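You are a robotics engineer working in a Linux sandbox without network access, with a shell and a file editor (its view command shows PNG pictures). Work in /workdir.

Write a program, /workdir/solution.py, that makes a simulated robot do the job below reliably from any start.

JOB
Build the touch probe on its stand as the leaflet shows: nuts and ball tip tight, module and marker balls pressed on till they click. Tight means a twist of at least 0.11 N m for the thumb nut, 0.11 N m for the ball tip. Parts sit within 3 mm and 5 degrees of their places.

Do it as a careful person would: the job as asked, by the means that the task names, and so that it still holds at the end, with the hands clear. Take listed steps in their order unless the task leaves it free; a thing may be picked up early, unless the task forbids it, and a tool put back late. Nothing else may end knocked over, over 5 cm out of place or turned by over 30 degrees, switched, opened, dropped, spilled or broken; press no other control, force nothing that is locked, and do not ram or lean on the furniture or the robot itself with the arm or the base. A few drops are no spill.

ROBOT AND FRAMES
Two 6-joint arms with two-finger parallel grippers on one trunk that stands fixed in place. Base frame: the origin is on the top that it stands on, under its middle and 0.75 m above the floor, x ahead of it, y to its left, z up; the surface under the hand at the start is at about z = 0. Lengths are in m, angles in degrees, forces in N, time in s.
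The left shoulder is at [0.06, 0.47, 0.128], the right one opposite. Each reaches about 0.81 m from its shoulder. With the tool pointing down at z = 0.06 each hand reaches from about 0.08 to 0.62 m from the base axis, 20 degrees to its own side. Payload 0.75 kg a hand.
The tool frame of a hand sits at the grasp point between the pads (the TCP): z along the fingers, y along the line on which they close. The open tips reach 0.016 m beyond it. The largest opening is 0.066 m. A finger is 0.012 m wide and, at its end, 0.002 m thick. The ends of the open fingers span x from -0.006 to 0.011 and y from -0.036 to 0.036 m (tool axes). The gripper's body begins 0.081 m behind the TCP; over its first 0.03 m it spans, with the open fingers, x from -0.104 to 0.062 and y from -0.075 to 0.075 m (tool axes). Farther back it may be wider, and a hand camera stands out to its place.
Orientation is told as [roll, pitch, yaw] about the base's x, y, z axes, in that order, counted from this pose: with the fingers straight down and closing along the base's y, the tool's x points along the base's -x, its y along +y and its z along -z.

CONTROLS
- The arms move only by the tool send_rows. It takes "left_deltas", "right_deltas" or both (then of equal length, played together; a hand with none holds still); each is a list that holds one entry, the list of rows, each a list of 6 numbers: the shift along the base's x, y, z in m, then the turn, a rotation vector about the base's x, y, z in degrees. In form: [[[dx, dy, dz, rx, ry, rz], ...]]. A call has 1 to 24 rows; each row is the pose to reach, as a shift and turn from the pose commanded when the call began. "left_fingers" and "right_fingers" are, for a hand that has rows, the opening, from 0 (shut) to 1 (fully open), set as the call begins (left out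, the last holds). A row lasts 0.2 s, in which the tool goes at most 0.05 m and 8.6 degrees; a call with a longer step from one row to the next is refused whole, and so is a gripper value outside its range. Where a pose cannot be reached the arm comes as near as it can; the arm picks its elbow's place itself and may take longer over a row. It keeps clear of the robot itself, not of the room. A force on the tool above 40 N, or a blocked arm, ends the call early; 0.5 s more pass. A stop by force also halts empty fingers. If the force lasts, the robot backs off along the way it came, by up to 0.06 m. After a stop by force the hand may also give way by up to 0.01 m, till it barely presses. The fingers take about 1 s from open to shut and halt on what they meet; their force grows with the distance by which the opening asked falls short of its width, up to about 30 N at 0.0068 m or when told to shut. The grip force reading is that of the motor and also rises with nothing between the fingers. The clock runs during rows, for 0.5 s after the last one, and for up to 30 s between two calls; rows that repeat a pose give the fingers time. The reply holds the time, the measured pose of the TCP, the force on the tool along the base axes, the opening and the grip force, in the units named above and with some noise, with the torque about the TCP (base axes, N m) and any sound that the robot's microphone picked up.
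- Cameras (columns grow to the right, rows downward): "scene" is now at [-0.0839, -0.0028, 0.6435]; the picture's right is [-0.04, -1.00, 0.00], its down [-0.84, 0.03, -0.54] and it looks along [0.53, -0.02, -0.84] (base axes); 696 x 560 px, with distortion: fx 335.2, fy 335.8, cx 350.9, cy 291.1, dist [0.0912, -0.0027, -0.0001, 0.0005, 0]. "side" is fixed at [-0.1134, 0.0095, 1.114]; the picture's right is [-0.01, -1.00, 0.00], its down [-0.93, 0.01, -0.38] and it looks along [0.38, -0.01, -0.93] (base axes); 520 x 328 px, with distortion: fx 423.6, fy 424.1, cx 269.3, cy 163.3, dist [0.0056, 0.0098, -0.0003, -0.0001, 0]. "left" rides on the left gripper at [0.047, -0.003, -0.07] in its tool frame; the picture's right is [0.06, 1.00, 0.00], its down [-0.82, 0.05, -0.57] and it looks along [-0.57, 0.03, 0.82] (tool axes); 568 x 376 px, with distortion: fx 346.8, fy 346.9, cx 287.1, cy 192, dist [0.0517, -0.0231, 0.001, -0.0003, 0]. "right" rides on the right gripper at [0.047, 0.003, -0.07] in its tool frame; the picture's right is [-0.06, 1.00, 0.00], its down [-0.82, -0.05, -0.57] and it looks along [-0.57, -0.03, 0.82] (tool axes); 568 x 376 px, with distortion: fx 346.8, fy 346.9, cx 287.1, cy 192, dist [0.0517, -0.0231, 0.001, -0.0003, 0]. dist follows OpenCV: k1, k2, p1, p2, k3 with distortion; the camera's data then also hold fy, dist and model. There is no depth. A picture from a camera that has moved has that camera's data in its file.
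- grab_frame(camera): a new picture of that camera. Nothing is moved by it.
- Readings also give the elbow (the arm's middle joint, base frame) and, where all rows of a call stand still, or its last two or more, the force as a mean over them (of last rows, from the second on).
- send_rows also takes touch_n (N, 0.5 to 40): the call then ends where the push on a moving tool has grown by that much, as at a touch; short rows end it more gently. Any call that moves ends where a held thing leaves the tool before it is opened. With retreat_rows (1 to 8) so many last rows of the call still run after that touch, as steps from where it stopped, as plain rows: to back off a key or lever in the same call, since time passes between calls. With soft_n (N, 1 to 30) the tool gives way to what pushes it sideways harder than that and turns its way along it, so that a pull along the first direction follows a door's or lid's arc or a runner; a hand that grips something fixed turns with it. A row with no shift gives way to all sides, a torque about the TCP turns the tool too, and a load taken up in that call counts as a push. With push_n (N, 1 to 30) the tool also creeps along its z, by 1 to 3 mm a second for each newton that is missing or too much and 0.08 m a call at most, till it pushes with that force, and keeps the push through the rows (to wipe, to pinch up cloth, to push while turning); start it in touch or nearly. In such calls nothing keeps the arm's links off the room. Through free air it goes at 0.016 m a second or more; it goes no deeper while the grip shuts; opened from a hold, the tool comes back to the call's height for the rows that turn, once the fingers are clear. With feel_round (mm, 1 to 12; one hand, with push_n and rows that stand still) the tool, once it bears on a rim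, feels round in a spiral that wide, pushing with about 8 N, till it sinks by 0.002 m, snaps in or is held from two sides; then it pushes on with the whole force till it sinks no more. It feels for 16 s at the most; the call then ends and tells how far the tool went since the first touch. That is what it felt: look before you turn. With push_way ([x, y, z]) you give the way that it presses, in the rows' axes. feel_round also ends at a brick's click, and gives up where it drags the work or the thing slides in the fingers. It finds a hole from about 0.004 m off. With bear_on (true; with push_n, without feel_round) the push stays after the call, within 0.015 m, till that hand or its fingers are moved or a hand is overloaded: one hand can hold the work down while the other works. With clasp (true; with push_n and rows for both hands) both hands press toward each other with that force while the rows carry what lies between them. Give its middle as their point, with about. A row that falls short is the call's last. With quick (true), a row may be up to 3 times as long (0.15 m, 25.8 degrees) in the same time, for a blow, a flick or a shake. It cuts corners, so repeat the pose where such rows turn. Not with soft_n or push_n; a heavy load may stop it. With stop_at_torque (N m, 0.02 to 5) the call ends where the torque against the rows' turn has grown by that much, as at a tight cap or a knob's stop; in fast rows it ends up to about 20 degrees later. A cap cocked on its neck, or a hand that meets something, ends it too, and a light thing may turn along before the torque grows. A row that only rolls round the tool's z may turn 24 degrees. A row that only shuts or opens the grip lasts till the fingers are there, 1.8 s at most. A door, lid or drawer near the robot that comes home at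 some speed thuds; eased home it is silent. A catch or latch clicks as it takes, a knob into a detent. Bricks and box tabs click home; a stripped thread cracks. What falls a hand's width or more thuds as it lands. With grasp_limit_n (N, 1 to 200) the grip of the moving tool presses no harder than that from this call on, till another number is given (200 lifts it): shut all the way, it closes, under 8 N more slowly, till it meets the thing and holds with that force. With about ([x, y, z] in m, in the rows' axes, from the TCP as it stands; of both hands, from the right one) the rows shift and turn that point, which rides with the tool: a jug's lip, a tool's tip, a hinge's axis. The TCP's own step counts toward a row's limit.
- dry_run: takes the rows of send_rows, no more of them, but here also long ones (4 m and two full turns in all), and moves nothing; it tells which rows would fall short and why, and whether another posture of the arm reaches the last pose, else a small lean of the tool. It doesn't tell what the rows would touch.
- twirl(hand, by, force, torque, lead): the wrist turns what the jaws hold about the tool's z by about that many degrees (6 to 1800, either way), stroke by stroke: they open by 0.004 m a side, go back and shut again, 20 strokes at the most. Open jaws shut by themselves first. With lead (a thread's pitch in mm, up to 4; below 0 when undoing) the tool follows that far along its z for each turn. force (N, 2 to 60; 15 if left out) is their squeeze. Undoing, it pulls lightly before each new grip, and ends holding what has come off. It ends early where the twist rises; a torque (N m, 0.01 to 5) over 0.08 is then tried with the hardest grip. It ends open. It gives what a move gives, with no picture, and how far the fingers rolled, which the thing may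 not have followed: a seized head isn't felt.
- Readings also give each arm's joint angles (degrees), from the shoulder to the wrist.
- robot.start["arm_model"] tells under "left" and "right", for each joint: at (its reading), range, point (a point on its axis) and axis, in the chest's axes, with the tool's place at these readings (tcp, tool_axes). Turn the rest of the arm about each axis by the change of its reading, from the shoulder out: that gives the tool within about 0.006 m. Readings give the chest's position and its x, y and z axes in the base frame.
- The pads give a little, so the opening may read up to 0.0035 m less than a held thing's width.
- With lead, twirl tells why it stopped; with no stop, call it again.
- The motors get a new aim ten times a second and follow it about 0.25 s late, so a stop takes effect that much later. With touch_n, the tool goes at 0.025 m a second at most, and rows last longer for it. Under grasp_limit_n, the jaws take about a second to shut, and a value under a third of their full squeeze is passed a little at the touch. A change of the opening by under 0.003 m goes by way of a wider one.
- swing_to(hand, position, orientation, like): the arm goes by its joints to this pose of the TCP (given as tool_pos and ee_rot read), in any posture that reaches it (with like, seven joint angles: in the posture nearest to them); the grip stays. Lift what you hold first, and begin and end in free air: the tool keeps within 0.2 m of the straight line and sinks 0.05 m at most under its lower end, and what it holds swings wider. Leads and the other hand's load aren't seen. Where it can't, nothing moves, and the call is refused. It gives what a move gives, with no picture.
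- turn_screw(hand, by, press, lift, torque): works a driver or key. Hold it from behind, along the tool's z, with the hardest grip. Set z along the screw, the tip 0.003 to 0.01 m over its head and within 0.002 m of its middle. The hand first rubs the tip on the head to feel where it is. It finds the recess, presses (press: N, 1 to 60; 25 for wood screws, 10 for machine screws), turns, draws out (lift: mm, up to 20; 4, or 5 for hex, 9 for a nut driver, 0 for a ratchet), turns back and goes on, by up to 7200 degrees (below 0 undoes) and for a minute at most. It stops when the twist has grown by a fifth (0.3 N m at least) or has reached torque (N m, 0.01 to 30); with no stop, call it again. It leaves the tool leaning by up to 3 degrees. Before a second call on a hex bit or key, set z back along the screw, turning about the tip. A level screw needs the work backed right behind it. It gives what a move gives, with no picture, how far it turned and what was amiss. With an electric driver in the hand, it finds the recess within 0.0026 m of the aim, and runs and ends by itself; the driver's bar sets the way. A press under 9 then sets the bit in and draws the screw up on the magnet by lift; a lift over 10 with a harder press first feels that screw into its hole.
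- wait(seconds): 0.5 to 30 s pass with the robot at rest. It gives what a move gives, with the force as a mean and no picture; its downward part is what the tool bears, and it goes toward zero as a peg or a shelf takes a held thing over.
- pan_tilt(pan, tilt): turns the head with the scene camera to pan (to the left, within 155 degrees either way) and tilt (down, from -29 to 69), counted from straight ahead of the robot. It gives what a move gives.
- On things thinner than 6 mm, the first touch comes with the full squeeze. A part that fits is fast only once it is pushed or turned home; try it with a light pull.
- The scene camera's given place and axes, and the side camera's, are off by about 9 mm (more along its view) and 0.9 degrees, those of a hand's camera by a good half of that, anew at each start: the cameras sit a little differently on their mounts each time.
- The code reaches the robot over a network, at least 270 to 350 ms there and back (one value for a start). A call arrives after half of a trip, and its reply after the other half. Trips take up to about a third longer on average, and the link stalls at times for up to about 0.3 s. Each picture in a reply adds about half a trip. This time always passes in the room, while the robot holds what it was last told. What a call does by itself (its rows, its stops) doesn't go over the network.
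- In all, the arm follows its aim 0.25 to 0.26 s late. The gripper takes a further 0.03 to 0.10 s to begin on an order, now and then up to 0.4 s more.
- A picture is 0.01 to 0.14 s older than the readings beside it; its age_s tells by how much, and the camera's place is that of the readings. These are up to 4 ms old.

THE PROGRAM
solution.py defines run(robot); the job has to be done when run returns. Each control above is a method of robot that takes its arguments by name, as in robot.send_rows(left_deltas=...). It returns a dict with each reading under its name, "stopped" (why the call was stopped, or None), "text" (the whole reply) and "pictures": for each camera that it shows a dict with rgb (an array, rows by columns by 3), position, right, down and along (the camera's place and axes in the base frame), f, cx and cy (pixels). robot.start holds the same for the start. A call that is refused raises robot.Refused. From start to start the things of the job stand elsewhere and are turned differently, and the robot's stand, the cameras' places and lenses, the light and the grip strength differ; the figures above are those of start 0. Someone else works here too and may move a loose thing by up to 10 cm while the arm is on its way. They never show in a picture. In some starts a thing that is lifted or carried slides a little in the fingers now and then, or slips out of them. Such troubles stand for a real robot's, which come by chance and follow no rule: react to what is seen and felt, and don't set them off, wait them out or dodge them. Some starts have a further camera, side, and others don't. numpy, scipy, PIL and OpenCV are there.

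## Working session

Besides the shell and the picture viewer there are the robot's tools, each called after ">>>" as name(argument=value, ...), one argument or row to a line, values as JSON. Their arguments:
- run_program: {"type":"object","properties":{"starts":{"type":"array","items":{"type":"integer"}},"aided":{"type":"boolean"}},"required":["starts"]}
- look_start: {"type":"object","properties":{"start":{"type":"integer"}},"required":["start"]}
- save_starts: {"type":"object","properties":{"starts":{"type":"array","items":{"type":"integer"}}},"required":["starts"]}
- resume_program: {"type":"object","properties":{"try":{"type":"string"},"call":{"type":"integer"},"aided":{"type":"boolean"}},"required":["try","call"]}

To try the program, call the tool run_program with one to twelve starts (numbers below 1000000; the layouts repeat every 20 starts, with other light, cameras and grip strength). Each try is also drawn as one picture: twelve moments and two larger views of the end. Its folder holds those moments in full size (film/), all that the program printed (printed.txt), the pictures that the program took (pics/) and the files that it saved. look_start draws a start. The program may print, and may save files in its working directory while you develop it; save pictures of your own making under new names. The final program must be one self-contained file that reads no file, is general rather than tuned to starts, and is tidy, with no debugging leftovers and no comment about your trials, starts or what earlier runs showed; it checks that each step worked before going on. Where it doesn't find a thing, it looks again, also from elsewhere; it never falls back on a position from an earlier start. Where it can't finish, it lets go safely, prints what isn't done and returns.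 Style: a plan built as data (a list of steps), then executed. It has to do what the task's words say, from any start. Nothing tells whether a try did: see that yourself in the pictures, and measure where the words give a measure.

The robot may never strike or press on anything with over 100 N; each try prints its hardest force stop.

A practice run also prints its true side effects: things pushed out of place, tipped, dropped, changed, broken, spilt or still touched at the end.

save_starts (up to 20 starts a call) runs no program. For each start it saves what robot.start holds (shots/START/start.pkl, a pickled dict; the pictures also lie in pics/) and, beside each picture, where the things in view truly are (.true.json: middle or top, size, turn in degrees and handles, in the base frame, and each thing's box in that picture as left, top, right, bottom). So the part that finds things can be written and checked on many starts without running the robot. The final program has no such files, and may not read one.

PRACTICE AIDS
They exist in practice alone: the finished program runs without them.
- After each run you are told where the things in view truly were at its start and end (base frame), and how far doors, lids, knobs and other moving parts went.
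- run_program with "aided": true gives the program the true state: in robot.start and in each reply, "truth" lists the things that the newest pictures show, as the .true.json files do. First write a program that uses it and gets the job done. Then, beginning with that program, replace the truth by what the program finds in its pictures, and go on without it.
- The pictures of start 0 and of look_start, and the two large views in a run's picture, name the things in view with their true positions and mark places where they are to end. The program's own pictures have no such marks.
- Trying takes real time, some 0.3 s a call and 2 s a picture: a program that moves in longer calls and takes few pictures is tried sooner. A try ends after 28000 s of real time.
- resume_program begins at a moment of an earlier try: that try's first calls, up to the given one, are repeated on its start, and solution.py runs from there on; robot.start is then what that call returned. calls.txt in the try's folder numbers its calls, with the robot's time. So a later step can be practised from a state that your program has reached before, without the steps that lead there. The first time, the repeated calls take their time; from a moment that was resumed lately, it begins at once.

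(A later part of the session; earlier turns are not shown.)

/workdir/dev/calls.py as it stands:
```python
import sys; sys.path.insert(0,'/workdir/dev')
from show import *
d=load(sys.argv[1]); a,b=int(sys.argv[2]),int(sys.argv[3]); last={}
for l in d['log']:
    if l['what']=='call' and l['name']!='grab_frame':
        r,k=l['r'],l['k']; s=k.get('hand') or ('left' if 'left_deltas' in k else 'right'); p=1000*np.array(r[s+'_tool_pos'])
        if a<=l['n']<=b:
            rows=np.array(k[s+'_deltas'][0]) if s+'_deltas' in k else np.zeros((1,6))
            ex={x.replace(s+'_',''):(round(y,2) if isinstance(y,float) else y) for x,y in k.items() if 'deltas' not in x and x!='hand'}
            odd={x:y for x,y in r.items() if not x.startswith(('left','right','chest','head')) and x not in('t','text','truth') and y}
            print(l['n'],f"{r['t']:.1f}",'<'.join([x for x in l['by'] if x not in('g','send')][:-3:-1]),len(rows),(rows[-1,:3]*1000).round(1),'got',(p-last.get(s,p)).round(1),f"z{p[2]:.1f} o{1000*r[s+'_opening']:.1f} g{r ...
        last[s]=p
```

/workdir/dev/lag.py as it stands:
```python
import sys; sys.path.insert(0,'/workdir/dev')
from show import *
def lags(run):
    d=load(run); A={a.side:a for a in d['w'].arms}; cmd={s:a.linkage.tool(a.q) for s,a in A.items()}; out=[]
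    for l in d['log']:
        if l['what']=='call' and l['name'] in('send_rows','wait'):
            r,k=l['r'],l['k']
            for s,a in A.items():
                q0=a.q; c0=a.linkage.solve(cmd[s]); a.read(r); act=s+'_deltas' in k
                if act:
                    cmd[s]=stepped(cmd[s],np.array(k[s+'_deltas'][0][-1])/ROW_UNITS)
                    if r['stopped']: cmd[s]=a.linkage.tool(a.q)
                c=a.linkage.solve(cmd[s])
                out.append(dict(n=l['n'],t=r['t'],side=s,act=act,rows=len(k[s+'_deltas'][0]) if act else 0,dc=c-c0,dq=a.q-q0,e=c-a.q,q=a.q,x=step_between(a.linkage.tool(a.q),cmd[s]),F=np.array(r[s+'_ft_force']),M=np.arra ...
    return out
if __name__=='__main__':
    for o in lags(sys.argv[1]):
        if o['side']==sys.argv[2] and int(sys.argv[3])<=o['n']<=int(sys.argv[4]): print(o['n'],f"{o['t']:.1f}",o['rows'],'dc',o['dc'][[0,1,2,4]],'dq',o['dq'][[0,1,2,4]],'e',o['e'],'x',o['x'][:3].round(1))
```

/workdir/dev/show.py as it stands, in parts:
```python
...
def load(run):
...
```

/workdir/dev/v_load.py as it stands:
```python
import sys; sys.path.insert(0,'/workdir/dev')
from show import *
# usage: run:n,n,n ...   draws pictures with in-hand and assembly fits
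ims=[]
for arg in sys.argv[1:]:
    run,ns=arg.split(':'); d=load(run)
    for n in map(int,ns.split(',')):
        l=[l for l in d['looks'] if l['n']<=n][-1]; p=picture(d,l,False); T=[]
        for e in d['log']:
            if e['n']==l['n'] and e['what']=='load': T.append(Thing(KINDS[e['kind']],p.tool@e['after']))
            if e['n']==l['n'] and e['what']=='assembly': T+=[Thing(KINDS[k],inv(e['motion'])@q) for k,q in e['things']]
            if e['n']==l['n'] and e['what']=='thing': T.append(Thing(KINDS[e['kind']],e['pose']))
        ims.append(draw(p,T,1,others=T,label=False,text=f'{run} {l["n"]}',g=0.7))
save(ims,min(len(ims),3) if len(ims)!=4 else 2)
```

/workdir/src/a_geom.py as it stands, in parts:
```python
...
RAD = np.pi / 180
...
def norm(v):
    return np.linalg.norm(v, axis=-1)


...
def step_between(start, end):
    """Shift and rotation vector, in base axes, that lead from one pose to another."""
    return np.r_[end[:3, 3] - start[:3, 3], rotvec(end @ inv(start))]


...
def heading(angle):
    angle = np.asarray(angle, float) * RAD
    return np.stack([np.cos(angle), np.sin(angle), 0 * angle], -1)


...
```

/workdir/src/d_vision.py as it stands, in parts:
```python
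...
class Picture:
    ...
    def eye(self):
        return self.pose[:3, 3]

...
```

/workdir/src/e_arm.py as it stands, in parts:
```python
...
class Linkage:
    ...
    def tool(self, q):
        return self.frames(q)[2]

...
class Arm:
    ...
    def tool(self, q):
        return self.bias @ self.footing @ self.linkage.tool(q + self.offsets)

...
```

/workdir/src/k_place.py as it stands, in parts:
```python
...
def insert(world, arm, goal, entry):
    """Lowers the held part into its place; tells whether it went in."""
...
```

View /workdir/tmp/a.png

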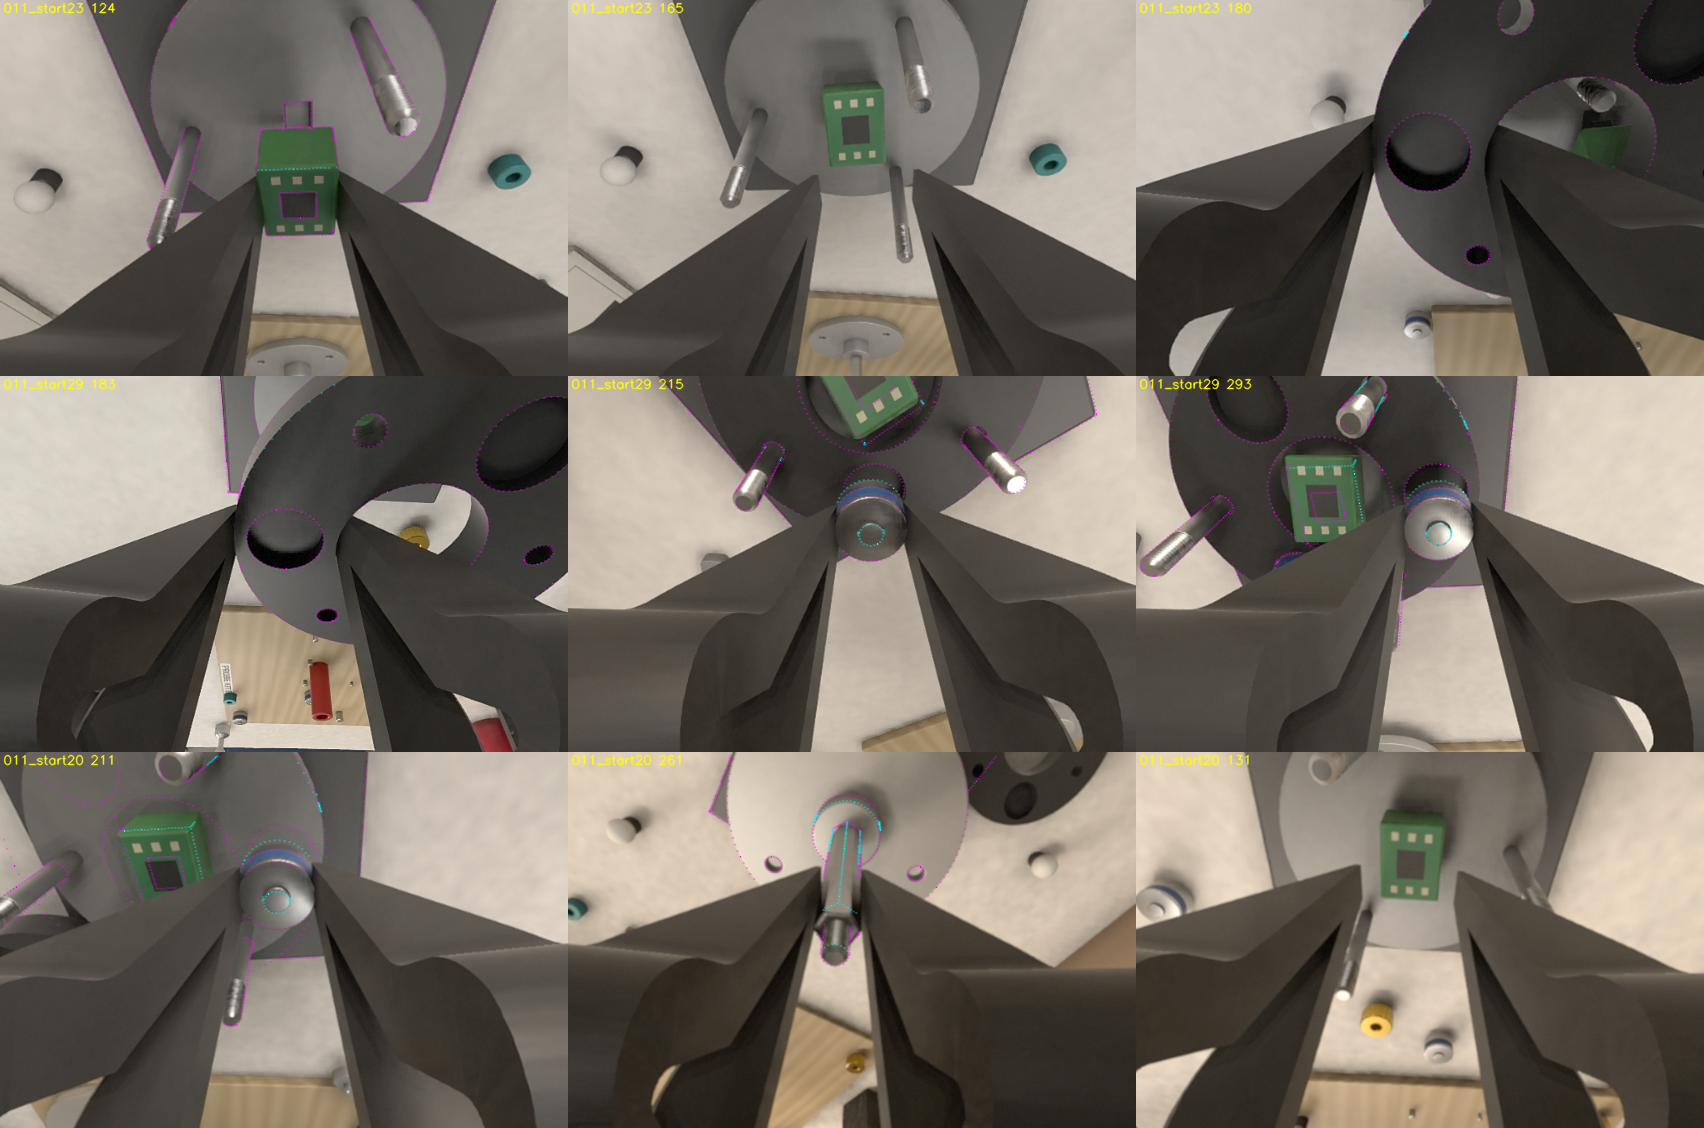

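```bash
cd /workdir && python dev/calls.py 011_start23 163 188 | cut -c1-150; python dev/v_load.py 011_start23:168,170,173,191
```

```text
163 370.8 let_go<build_in 3 [0. 0. 0.] got [-0.4 -0.4 -1.9] z61.9 o26.1 g0 F [-0.2, 1.6, 0.8] {'fingers': 0.39} 
164 373.0 move<let_go 6 [-1.6 -7.1 50.1] got [-3.5 -8.5 36.8] z98.7 o26.1 g0 F [0.9, 1.3, -2.2]  
166 377.8 move<fly 16 [ -75.2 -427.7  156.9] got [ -69.9 -423.1  176.1] z274.8 o26.1 g0 F [2.7, -0.4, 2.1]  
167 380.2 move<fly 8 [  26.5   56.4 -136.9] got [  24.7   56.4 -135.2] z133.2 o65.8 g0 F [0.7, -0.6, 2.1] {'fingers': 1.0} 
169 384.2 move<fly 13 [100.7   7.6   4.4] got [97.4 10.3 -0.4] z132.8 o65.8 g0 F [-2.9, 0.1, 0.2] {'fingers': 1.0} 
171 390.5 move<fly 18 [-44.6 -93.  -46.1] got [-41.1 -91.8 -44.9] z87.9 o44.3 g0 F [4.4, -0.2, -0.1] {'fingers': 0.67} 
172 392.1 move<pick_up 4 [ -3.3  -1.3 -26.4] got [ -4.1  -3.3 -22. ] z65.9 o44.3 g0 F [0.6, 0.2, 1.5]  
174 394.7 move<pick_up 5 [  1.2  -1.3 -17.3] got [  2.1  -0.4 -17. ] z48.9 o41.7 g0 F [0.8, 0.2, 2.4] {'fingers': 0.64} 
175 396.7 move<pick_up 5 [ -1.2  -2.6 -20.1] got [ -1.3  -2.4 -20.8] z28.1 o41.7 g0 F [0.3, 0.4, 1.9]  
176 398.6 pick_up<build_in 3 [0. 0. 0.] got [-0.7 -0.7 -1.2] z26.9 o27.9 g32 F [-1.0, 0.7, 1.6] {'fingers': 0.0} 
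177 400.8 glide<pick_up 7 [ 0.  -0.2 44.9] got [-4.6 -0.1 36.3] z63.2 o28.0 g31 F [0.3, 1.2, -5.0]  
178 404.9 move<fly 15 [ -50.7 -463.5   -9.6] got [  -6.7 -444.    -4.5] z58.7 o28.3 g31 F [10.1, 1.2, 7.0]  
179 408.2 move<insert 12 [-27.5 -50.4  72.4] got [-22.2 -50.1  45.9] z104.6 o28.2 g31 F [4.6, 0.2, -2.9]  
181 412.6 line_up<insert 14 [40.5 31.3 -1.9] got [-4.1 12.   7.5] z112.1 o28.2 g31 F [1.8, -3.3, -1.8]  
182 414.6 line_up<insert 6 [ -6.   -1.8 -11. ] got [-4.1 -0.9  0.1] z112.2 o28.2 g31 F [-1.4, 1.4, -1.0]  
183 416.7 line_up<insert 6 [-1.6 -0.2 -7.7] got [-1.  -0.1 -9.5] z102.7 o28.2 g30 F [2.0, -4.6, 4.0]  
184 419.2 line_up<insert 7 [-0.7 -0.4 -0.8] got [-0.8  0.4  1.8] z104.5 o28.2 g31 F [-2.1, 3.9, -1.9]  
185 421.3 line_up<insert 6 [-0.3 -0.3 -2.1] got [ 0.1 -1.  -3. ] z101.5 o28.2 g31 F [2.7, -5.9, 7.6]  
186 423.6 line_up<insert 7 [-0.4  0.4 -0.1] got [-1.2 -0.2  0.3] z101.8 o28.2 g31 F [-3.7, 8.1, -2.5]  
187 425.7 glide<insert 6 [-0.1  0.  -7.7] got [ 0.6 -0.5 -3.4] z98.4 o28.2 g31 F [3.2, -4.5, 9.6]  
188 429.1 glide<insert 12 [ -0.1  -0.1 -46.3] got [ 10.6   5.8 -44.3] z54.1 o29.5 g31 F [4.0, -0.6, 3.2]  
```

View /workdir/tmp/a.png

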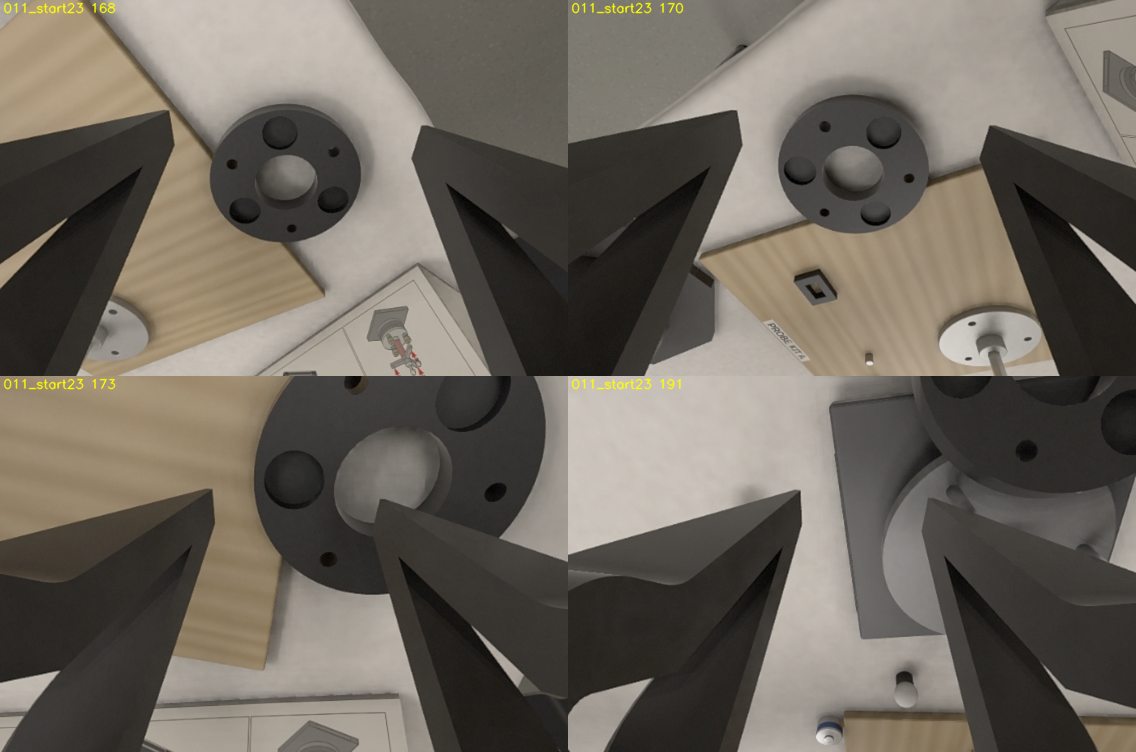

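```bash
cd /workdir && python dev/calls.py 011_start29 259 267 | cut -c1-150;  python dev/lag.py 011_start29 right 262 266; python - <<'E'
import sys; sys.path.insert(0,'dev')
from lag import *
print([o['q'] for o in lags('011_start23') if o['n'] in (178,179) and o['side']=='left'])
d=load('011_start29')
for t in [l for l in d['log'] if l['what']=='call' and l['r'].get('truth')][-1]['r']['truth']: print(t['name'],t['centre'],t['size'],t['tilt'],t['foot_top_z'])
E
python dev/v_load.py 011_start29:261,269 011_start20:185,196
```

```text
259 577.2 move<fly 7 [ 37.9 -14.3   5.6] got [ 42.5 -10.4   9.7] z85.7 o44.0 g0 F [0.1, 0.9, 1.3] {'fingers': 0.67} 
260 578.4 move<pick_up 1 [ -2.6  -3.7 -13.9] got [ -2.7  -4.  -14.6] z71.1 o44.0 g0 F [-0.7, -0.4, 1.4]  
262 580.8 move<pick_up 5 [  0.7   0.3 -19.7] got [  1.7   0.4 -19.7] z51.4 o33.9 g0 F [0.8, 0.5, 0.6] {'fingers': 0.52} 
263 582.7 move<pick_up 5 [ -0.8  -0.5 -19.9] got [ -0.4  -2.1 -19.8] z31.6 o33.9 g0 F [0.5, 0.4, 1.4]  
264 583.7 move<settle 1 [-0.2  1.8  0. ] got [-0.6  1.3 -0.9] z30.7 o33.9 g0 F [0.8, 0.0, 1.7]  
265 585.5 pick_up<build_in 3 [0. 0. 0.] got [ 0.   0.2 -0.5] z30.2 o0.0 g26 F [-0.1, -0.7, 1.3] {'fingers': 0.0} 
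266 587.4 let_go<pick_up 3 [0. 0. 0.] got [-0.4 -0.2 -0.4] z29.8 o34.1 g0 F [0.4, 0.4, -0.2] {'fingers': 0.52} 
267 589.4 move<let_go 6 [ 3.   1.  47.3] got [-2.2  0.7 39.3] z69.1 o34.1 g0 F [-0.2, 0.3, -2.8]  
262 580.8 5 dc [-0.06  4.23  0.04 -4.05] dq [-0.2   2.67  1.38 -3.94] e [ 14.21  14.13  11.68  -5.67 -25.92  -4.59] x [ -45.9   47.9 -109.5]
263 582.7 5 dc [ 0.23  4.25  0.08 -4.03] dq [ 0.02  2.63  1.51 -3.84] e [ 14.42  15.75  10.24  -6.53 -26.11  -3.29] x [ -46.4   49.6 -109.6]
264 583.7 1 dc [ 0.17 -0.02  0.03 -0.24] dq [ 0.07  0.12  0.07 -0.1 ] e [ 14.53  15.61  10.2   -6.28 -26.25  -3.49] x [ -46.    50.1 -108.7]
265 585.5 3 dc [0. 0. 0. 0.] dq [ 0.04  0.07  0.03 -0.11] e [ 14.49  15.54  10.17  -6.28 -26.14  -3.73] x [ -46.    49.9 -108.2]
266 587.4 3 dc [0. 0. 0. 0.] dq [-0.02 -0.01  0.12 -0.11] e [ 14.51  15.55  10.05  -6.28 -26.03  -3.81] x [ -45.6   50.1 -107.8]
[array([-61.94, -18.48,  13.  ,   0.89, 107.95,  18.71]), array([-65.96, -19.49,   5.18,   0.15, 103.83,  20.28])]
sensor ring [0.33, -0.05, 0.042] [0.096, 0.095, 0.012] 0 [0.036, 0.048]
load cell [0.296, -0.05, 0.05] [0.02, 0.02, 0.014] 0 [0.043, 0.057]
load cell [0.347, -0.021, 0.05] [0.02, 0.02, 0.014] 0 [0.043, 0.057]
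load cell [0.346, -0.08, 0.05] [0.02, 0.02, 0.014] 0 [0.043, 0.057]
tool plate [0.33, -0.051, 0.104] [0.096, 0.095, 0.093] 2 [0.056, 0.153]
spring bush [0.312, -0.019, 0.071] [0.016, 0.015, 0.01] 2 [0.066, 0.076]
spring bush [0.312, -0.081, 0.069] [0.016, 0.015, 0.01] 2 [0.064, 0.074]
spring bush [0.366, -0.05, 0.07] [0.016, 0.015, 0.01] 2 [0.065, 0.075]
probe stem [0.351, -0.34, 0.036] [0.021, 0.02, 0.055] 0 [0.008, 0.063]
marker star [0.494, 0.023, 0.007] [0.107, 0.093, 0.014] 0 [0.0, 0.015]
amplifier module [0.33, -0.051, 0.044] [0.026, 0.02, 0.023] 12 [0.03, 0.058]
thumb nut [0.465, -0.11, 0.008] [0.02, 0.019, 0.015] 0 [0.0, 0.015]
thumb nut [0.394, -0.151, 0.008] [0.02, 0.019, 0.015] 0 [0.0, 0.015]
thumb nut [0.525, -0.454, 0.008] [0.02, 0.019, 0.015] 0 [0.0, 0.015]
ball tip [0.232, -0.548, 0.024] [0.022, 0.021, 0.047] 0 [0.0, 0.047]
marker ball [0.229, -0.235, 0.012] [0.016, 0.016, 0.023] 0 [0.0, 0.023]
```

View /workdir/tmp/a.png

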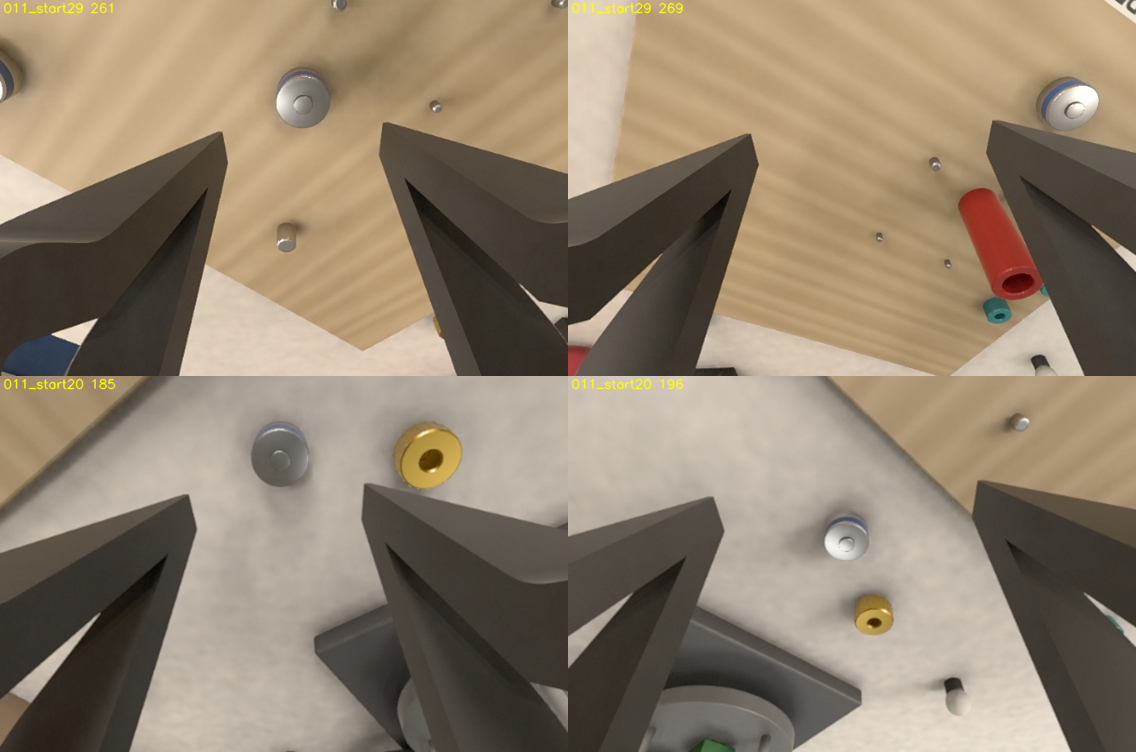

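```bash
cd /workdir && python - <<'E'
import sys,re; sys.path.insert(0,'dev')
from lag import *
import collections
for run in ('011_start29','011_start20','010_start22','010_start25'):
    d=load(run); last={}
    for o in lags(run):
        if o['side'] in last and norm(o['x'][:3]-last[o['side']])>28:
            l=[l for l in d['log'] if l['what']=='call' and l['n']==o['n']][0]
            print(run,o['n'],o['side'],o['q'].round(),(o['x'][:3]-last[o['side']]).round(),l['r'][o['side']+'_tool_pos'],l['r'][o['side']+'_ee_rot'],l['by'][-4],[x for x in l['r']['text'].split('\n') if not re.match('left|right|chest|head|t:|truth',x)])
        last[o['side']]=o['x'][:3]
E
```

```text
011_start29 213 right [ 49. -29.   7.   2. 118.  12.] [-46.  50. -97.] [0.3972, -0.0645, 0.1873] [0.9, 6.0, 38.8] travel []
011_start29 253 right [ 57. -40.  43.   1.  86.  -5.] [ 1.  3. 30.] [0.3473, -0.0158, 0.1068] [1.0, -0.7, 62.7] build_in []
```

```bash
cd /workdir && python - <<'E'
import sys,re; sys.path.insert(0,'dev')
from lag import *
for run in ('011_start20','011_start29'):
  d=load(run)
  for a in d['w'].arms:
    O=[o for o in lags(run) if o['side']==a.side and o['act']]; T=[]
    for o in O:
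        J=np.array([step_between(a.linkage.tool(o['q']),a.linkage.tool(o['q']+0.01*e)) for e in np.eye(6)])/0.01*[1e-3/RAD,1e-3/RAD,1e-3/RAD,1,1,1]
        T.append(-J@np.r_[o['F'],o['M']])
    T=np.diff(T,axis=0); E=np.diff([o['e'] for o in O],axis=0); m=np.array([np.abs(o['dq']).max()<6 for o in O[1:]])&(np.abs(E).max(1)<4)
    print(run,a.side,m.sum(),(T[m]*E[m]).sum(0)/(E[m]**2).sum(0)/RAD,(T[m]**2).sum(0)/(E[m]*T[m]).sum(0)/RAD)
E
```

```text
011_start20 left 53 [46.92 17.63 45.66 -3.45  1.91  1.13] [ 533.96  660.38  528.77 -780.69 7845.65   45.13]
011_start20 right 86 [  3.11  25.27  63.35  -8.73 -27.68  -0.09] [8350.67  115.26  291.56 -418.09 -383.66 -673.74]
011_start29 left 35 [11.76 42.5  42.28 -0.1  -8.44 -0.62] [  2327.47    545.99    465.23 -19446.09  -1706.56   -126.71]
011_start29 right 223 [ 14.31  79.3   13.14   2.19 -23.84   0.21] [1965.45  375.29 1527.22  433.5  -335.71  117.49]
```

```bash
cd /workdir && python - <<'E'
import sys,re; sys.path.insert(0,'dev')
from lag import *
for run,side,lo,hi in (('011_start29','right',126,165),('011_start29','right',216,251),('011_start23','right',125,162),('011_start20','left',121,128)):
    d=load(run); a=d['w'].arms[side=='right']
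    O=[o for o in lags(run) if o['side']==side and o['act'] and lo<=o['n']<=hi]; o=O[0]
    r=heading(o['q'][0]); B=np.array([r,np.cross(Z,r),Z])
    E=np.array([o['e'] for o in O])[:,[0,1,2,4]]; F=np.array([o['F'] for o in O]); M=np.array([o['M'] for o in O])
    J=np.array([step_between(a.linkage.tool(o['q']),a.linkage.tool(o['q']+0.01*e)) for e in np.eye(6)])/0.01*[1e-3/RAD,1e-3/RAD,1e-3/RAD,1,1,1]
    T=-(F@J[:,:3].T)[:,[0,1,2,4]]
    print(o['q'].round()); print(np.linalg.lstsq(np.c_[E*RAD,np.ones(len(E))],np.c_[T,M@B[1]],rcond=None)[0][:4].T.round())
E
```

```text
[ 54. -53.  74.   9.  59. -42.]
[[  78.   -1.   20.   24.]
 [ -12.  155.  153. -103.]
 [  53.   30.  165.   26.]
 [  46.  -38.   60.   60.]
 [  -2.    4.    8.   -5.]]
[ 58. -41.  49.   1.  79.  -5.]
[[ -13.  -14.  -20.  -23.]
 [ 307.  162.  -88. -221.]
 [ 234.   54.  -73. -144.]
 [  59.  -33.  -23.  -21.]
 [   3.    1.   -7.  -13.]]
[ 58. -52.  72.   1.  60. -39.]
[[-21.  -5.   2.  10.]
 [-83. 114. 185.  27.]
 [-41.  11. 140.  79.]
 [  2. -37.  30.  48.]
 [ -5.   4.   5.   1.]]
[-66. -42.  54.   2.  77.  24.]
[[  22.   -6.  -57.  -66.]
 [ 812.  133. 1034.  763.]
 [ 552.   14.  593.  482.]
 [  85.  -52.   13.   47.]
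 [  -0.    1.   -7.  -14.]]
```

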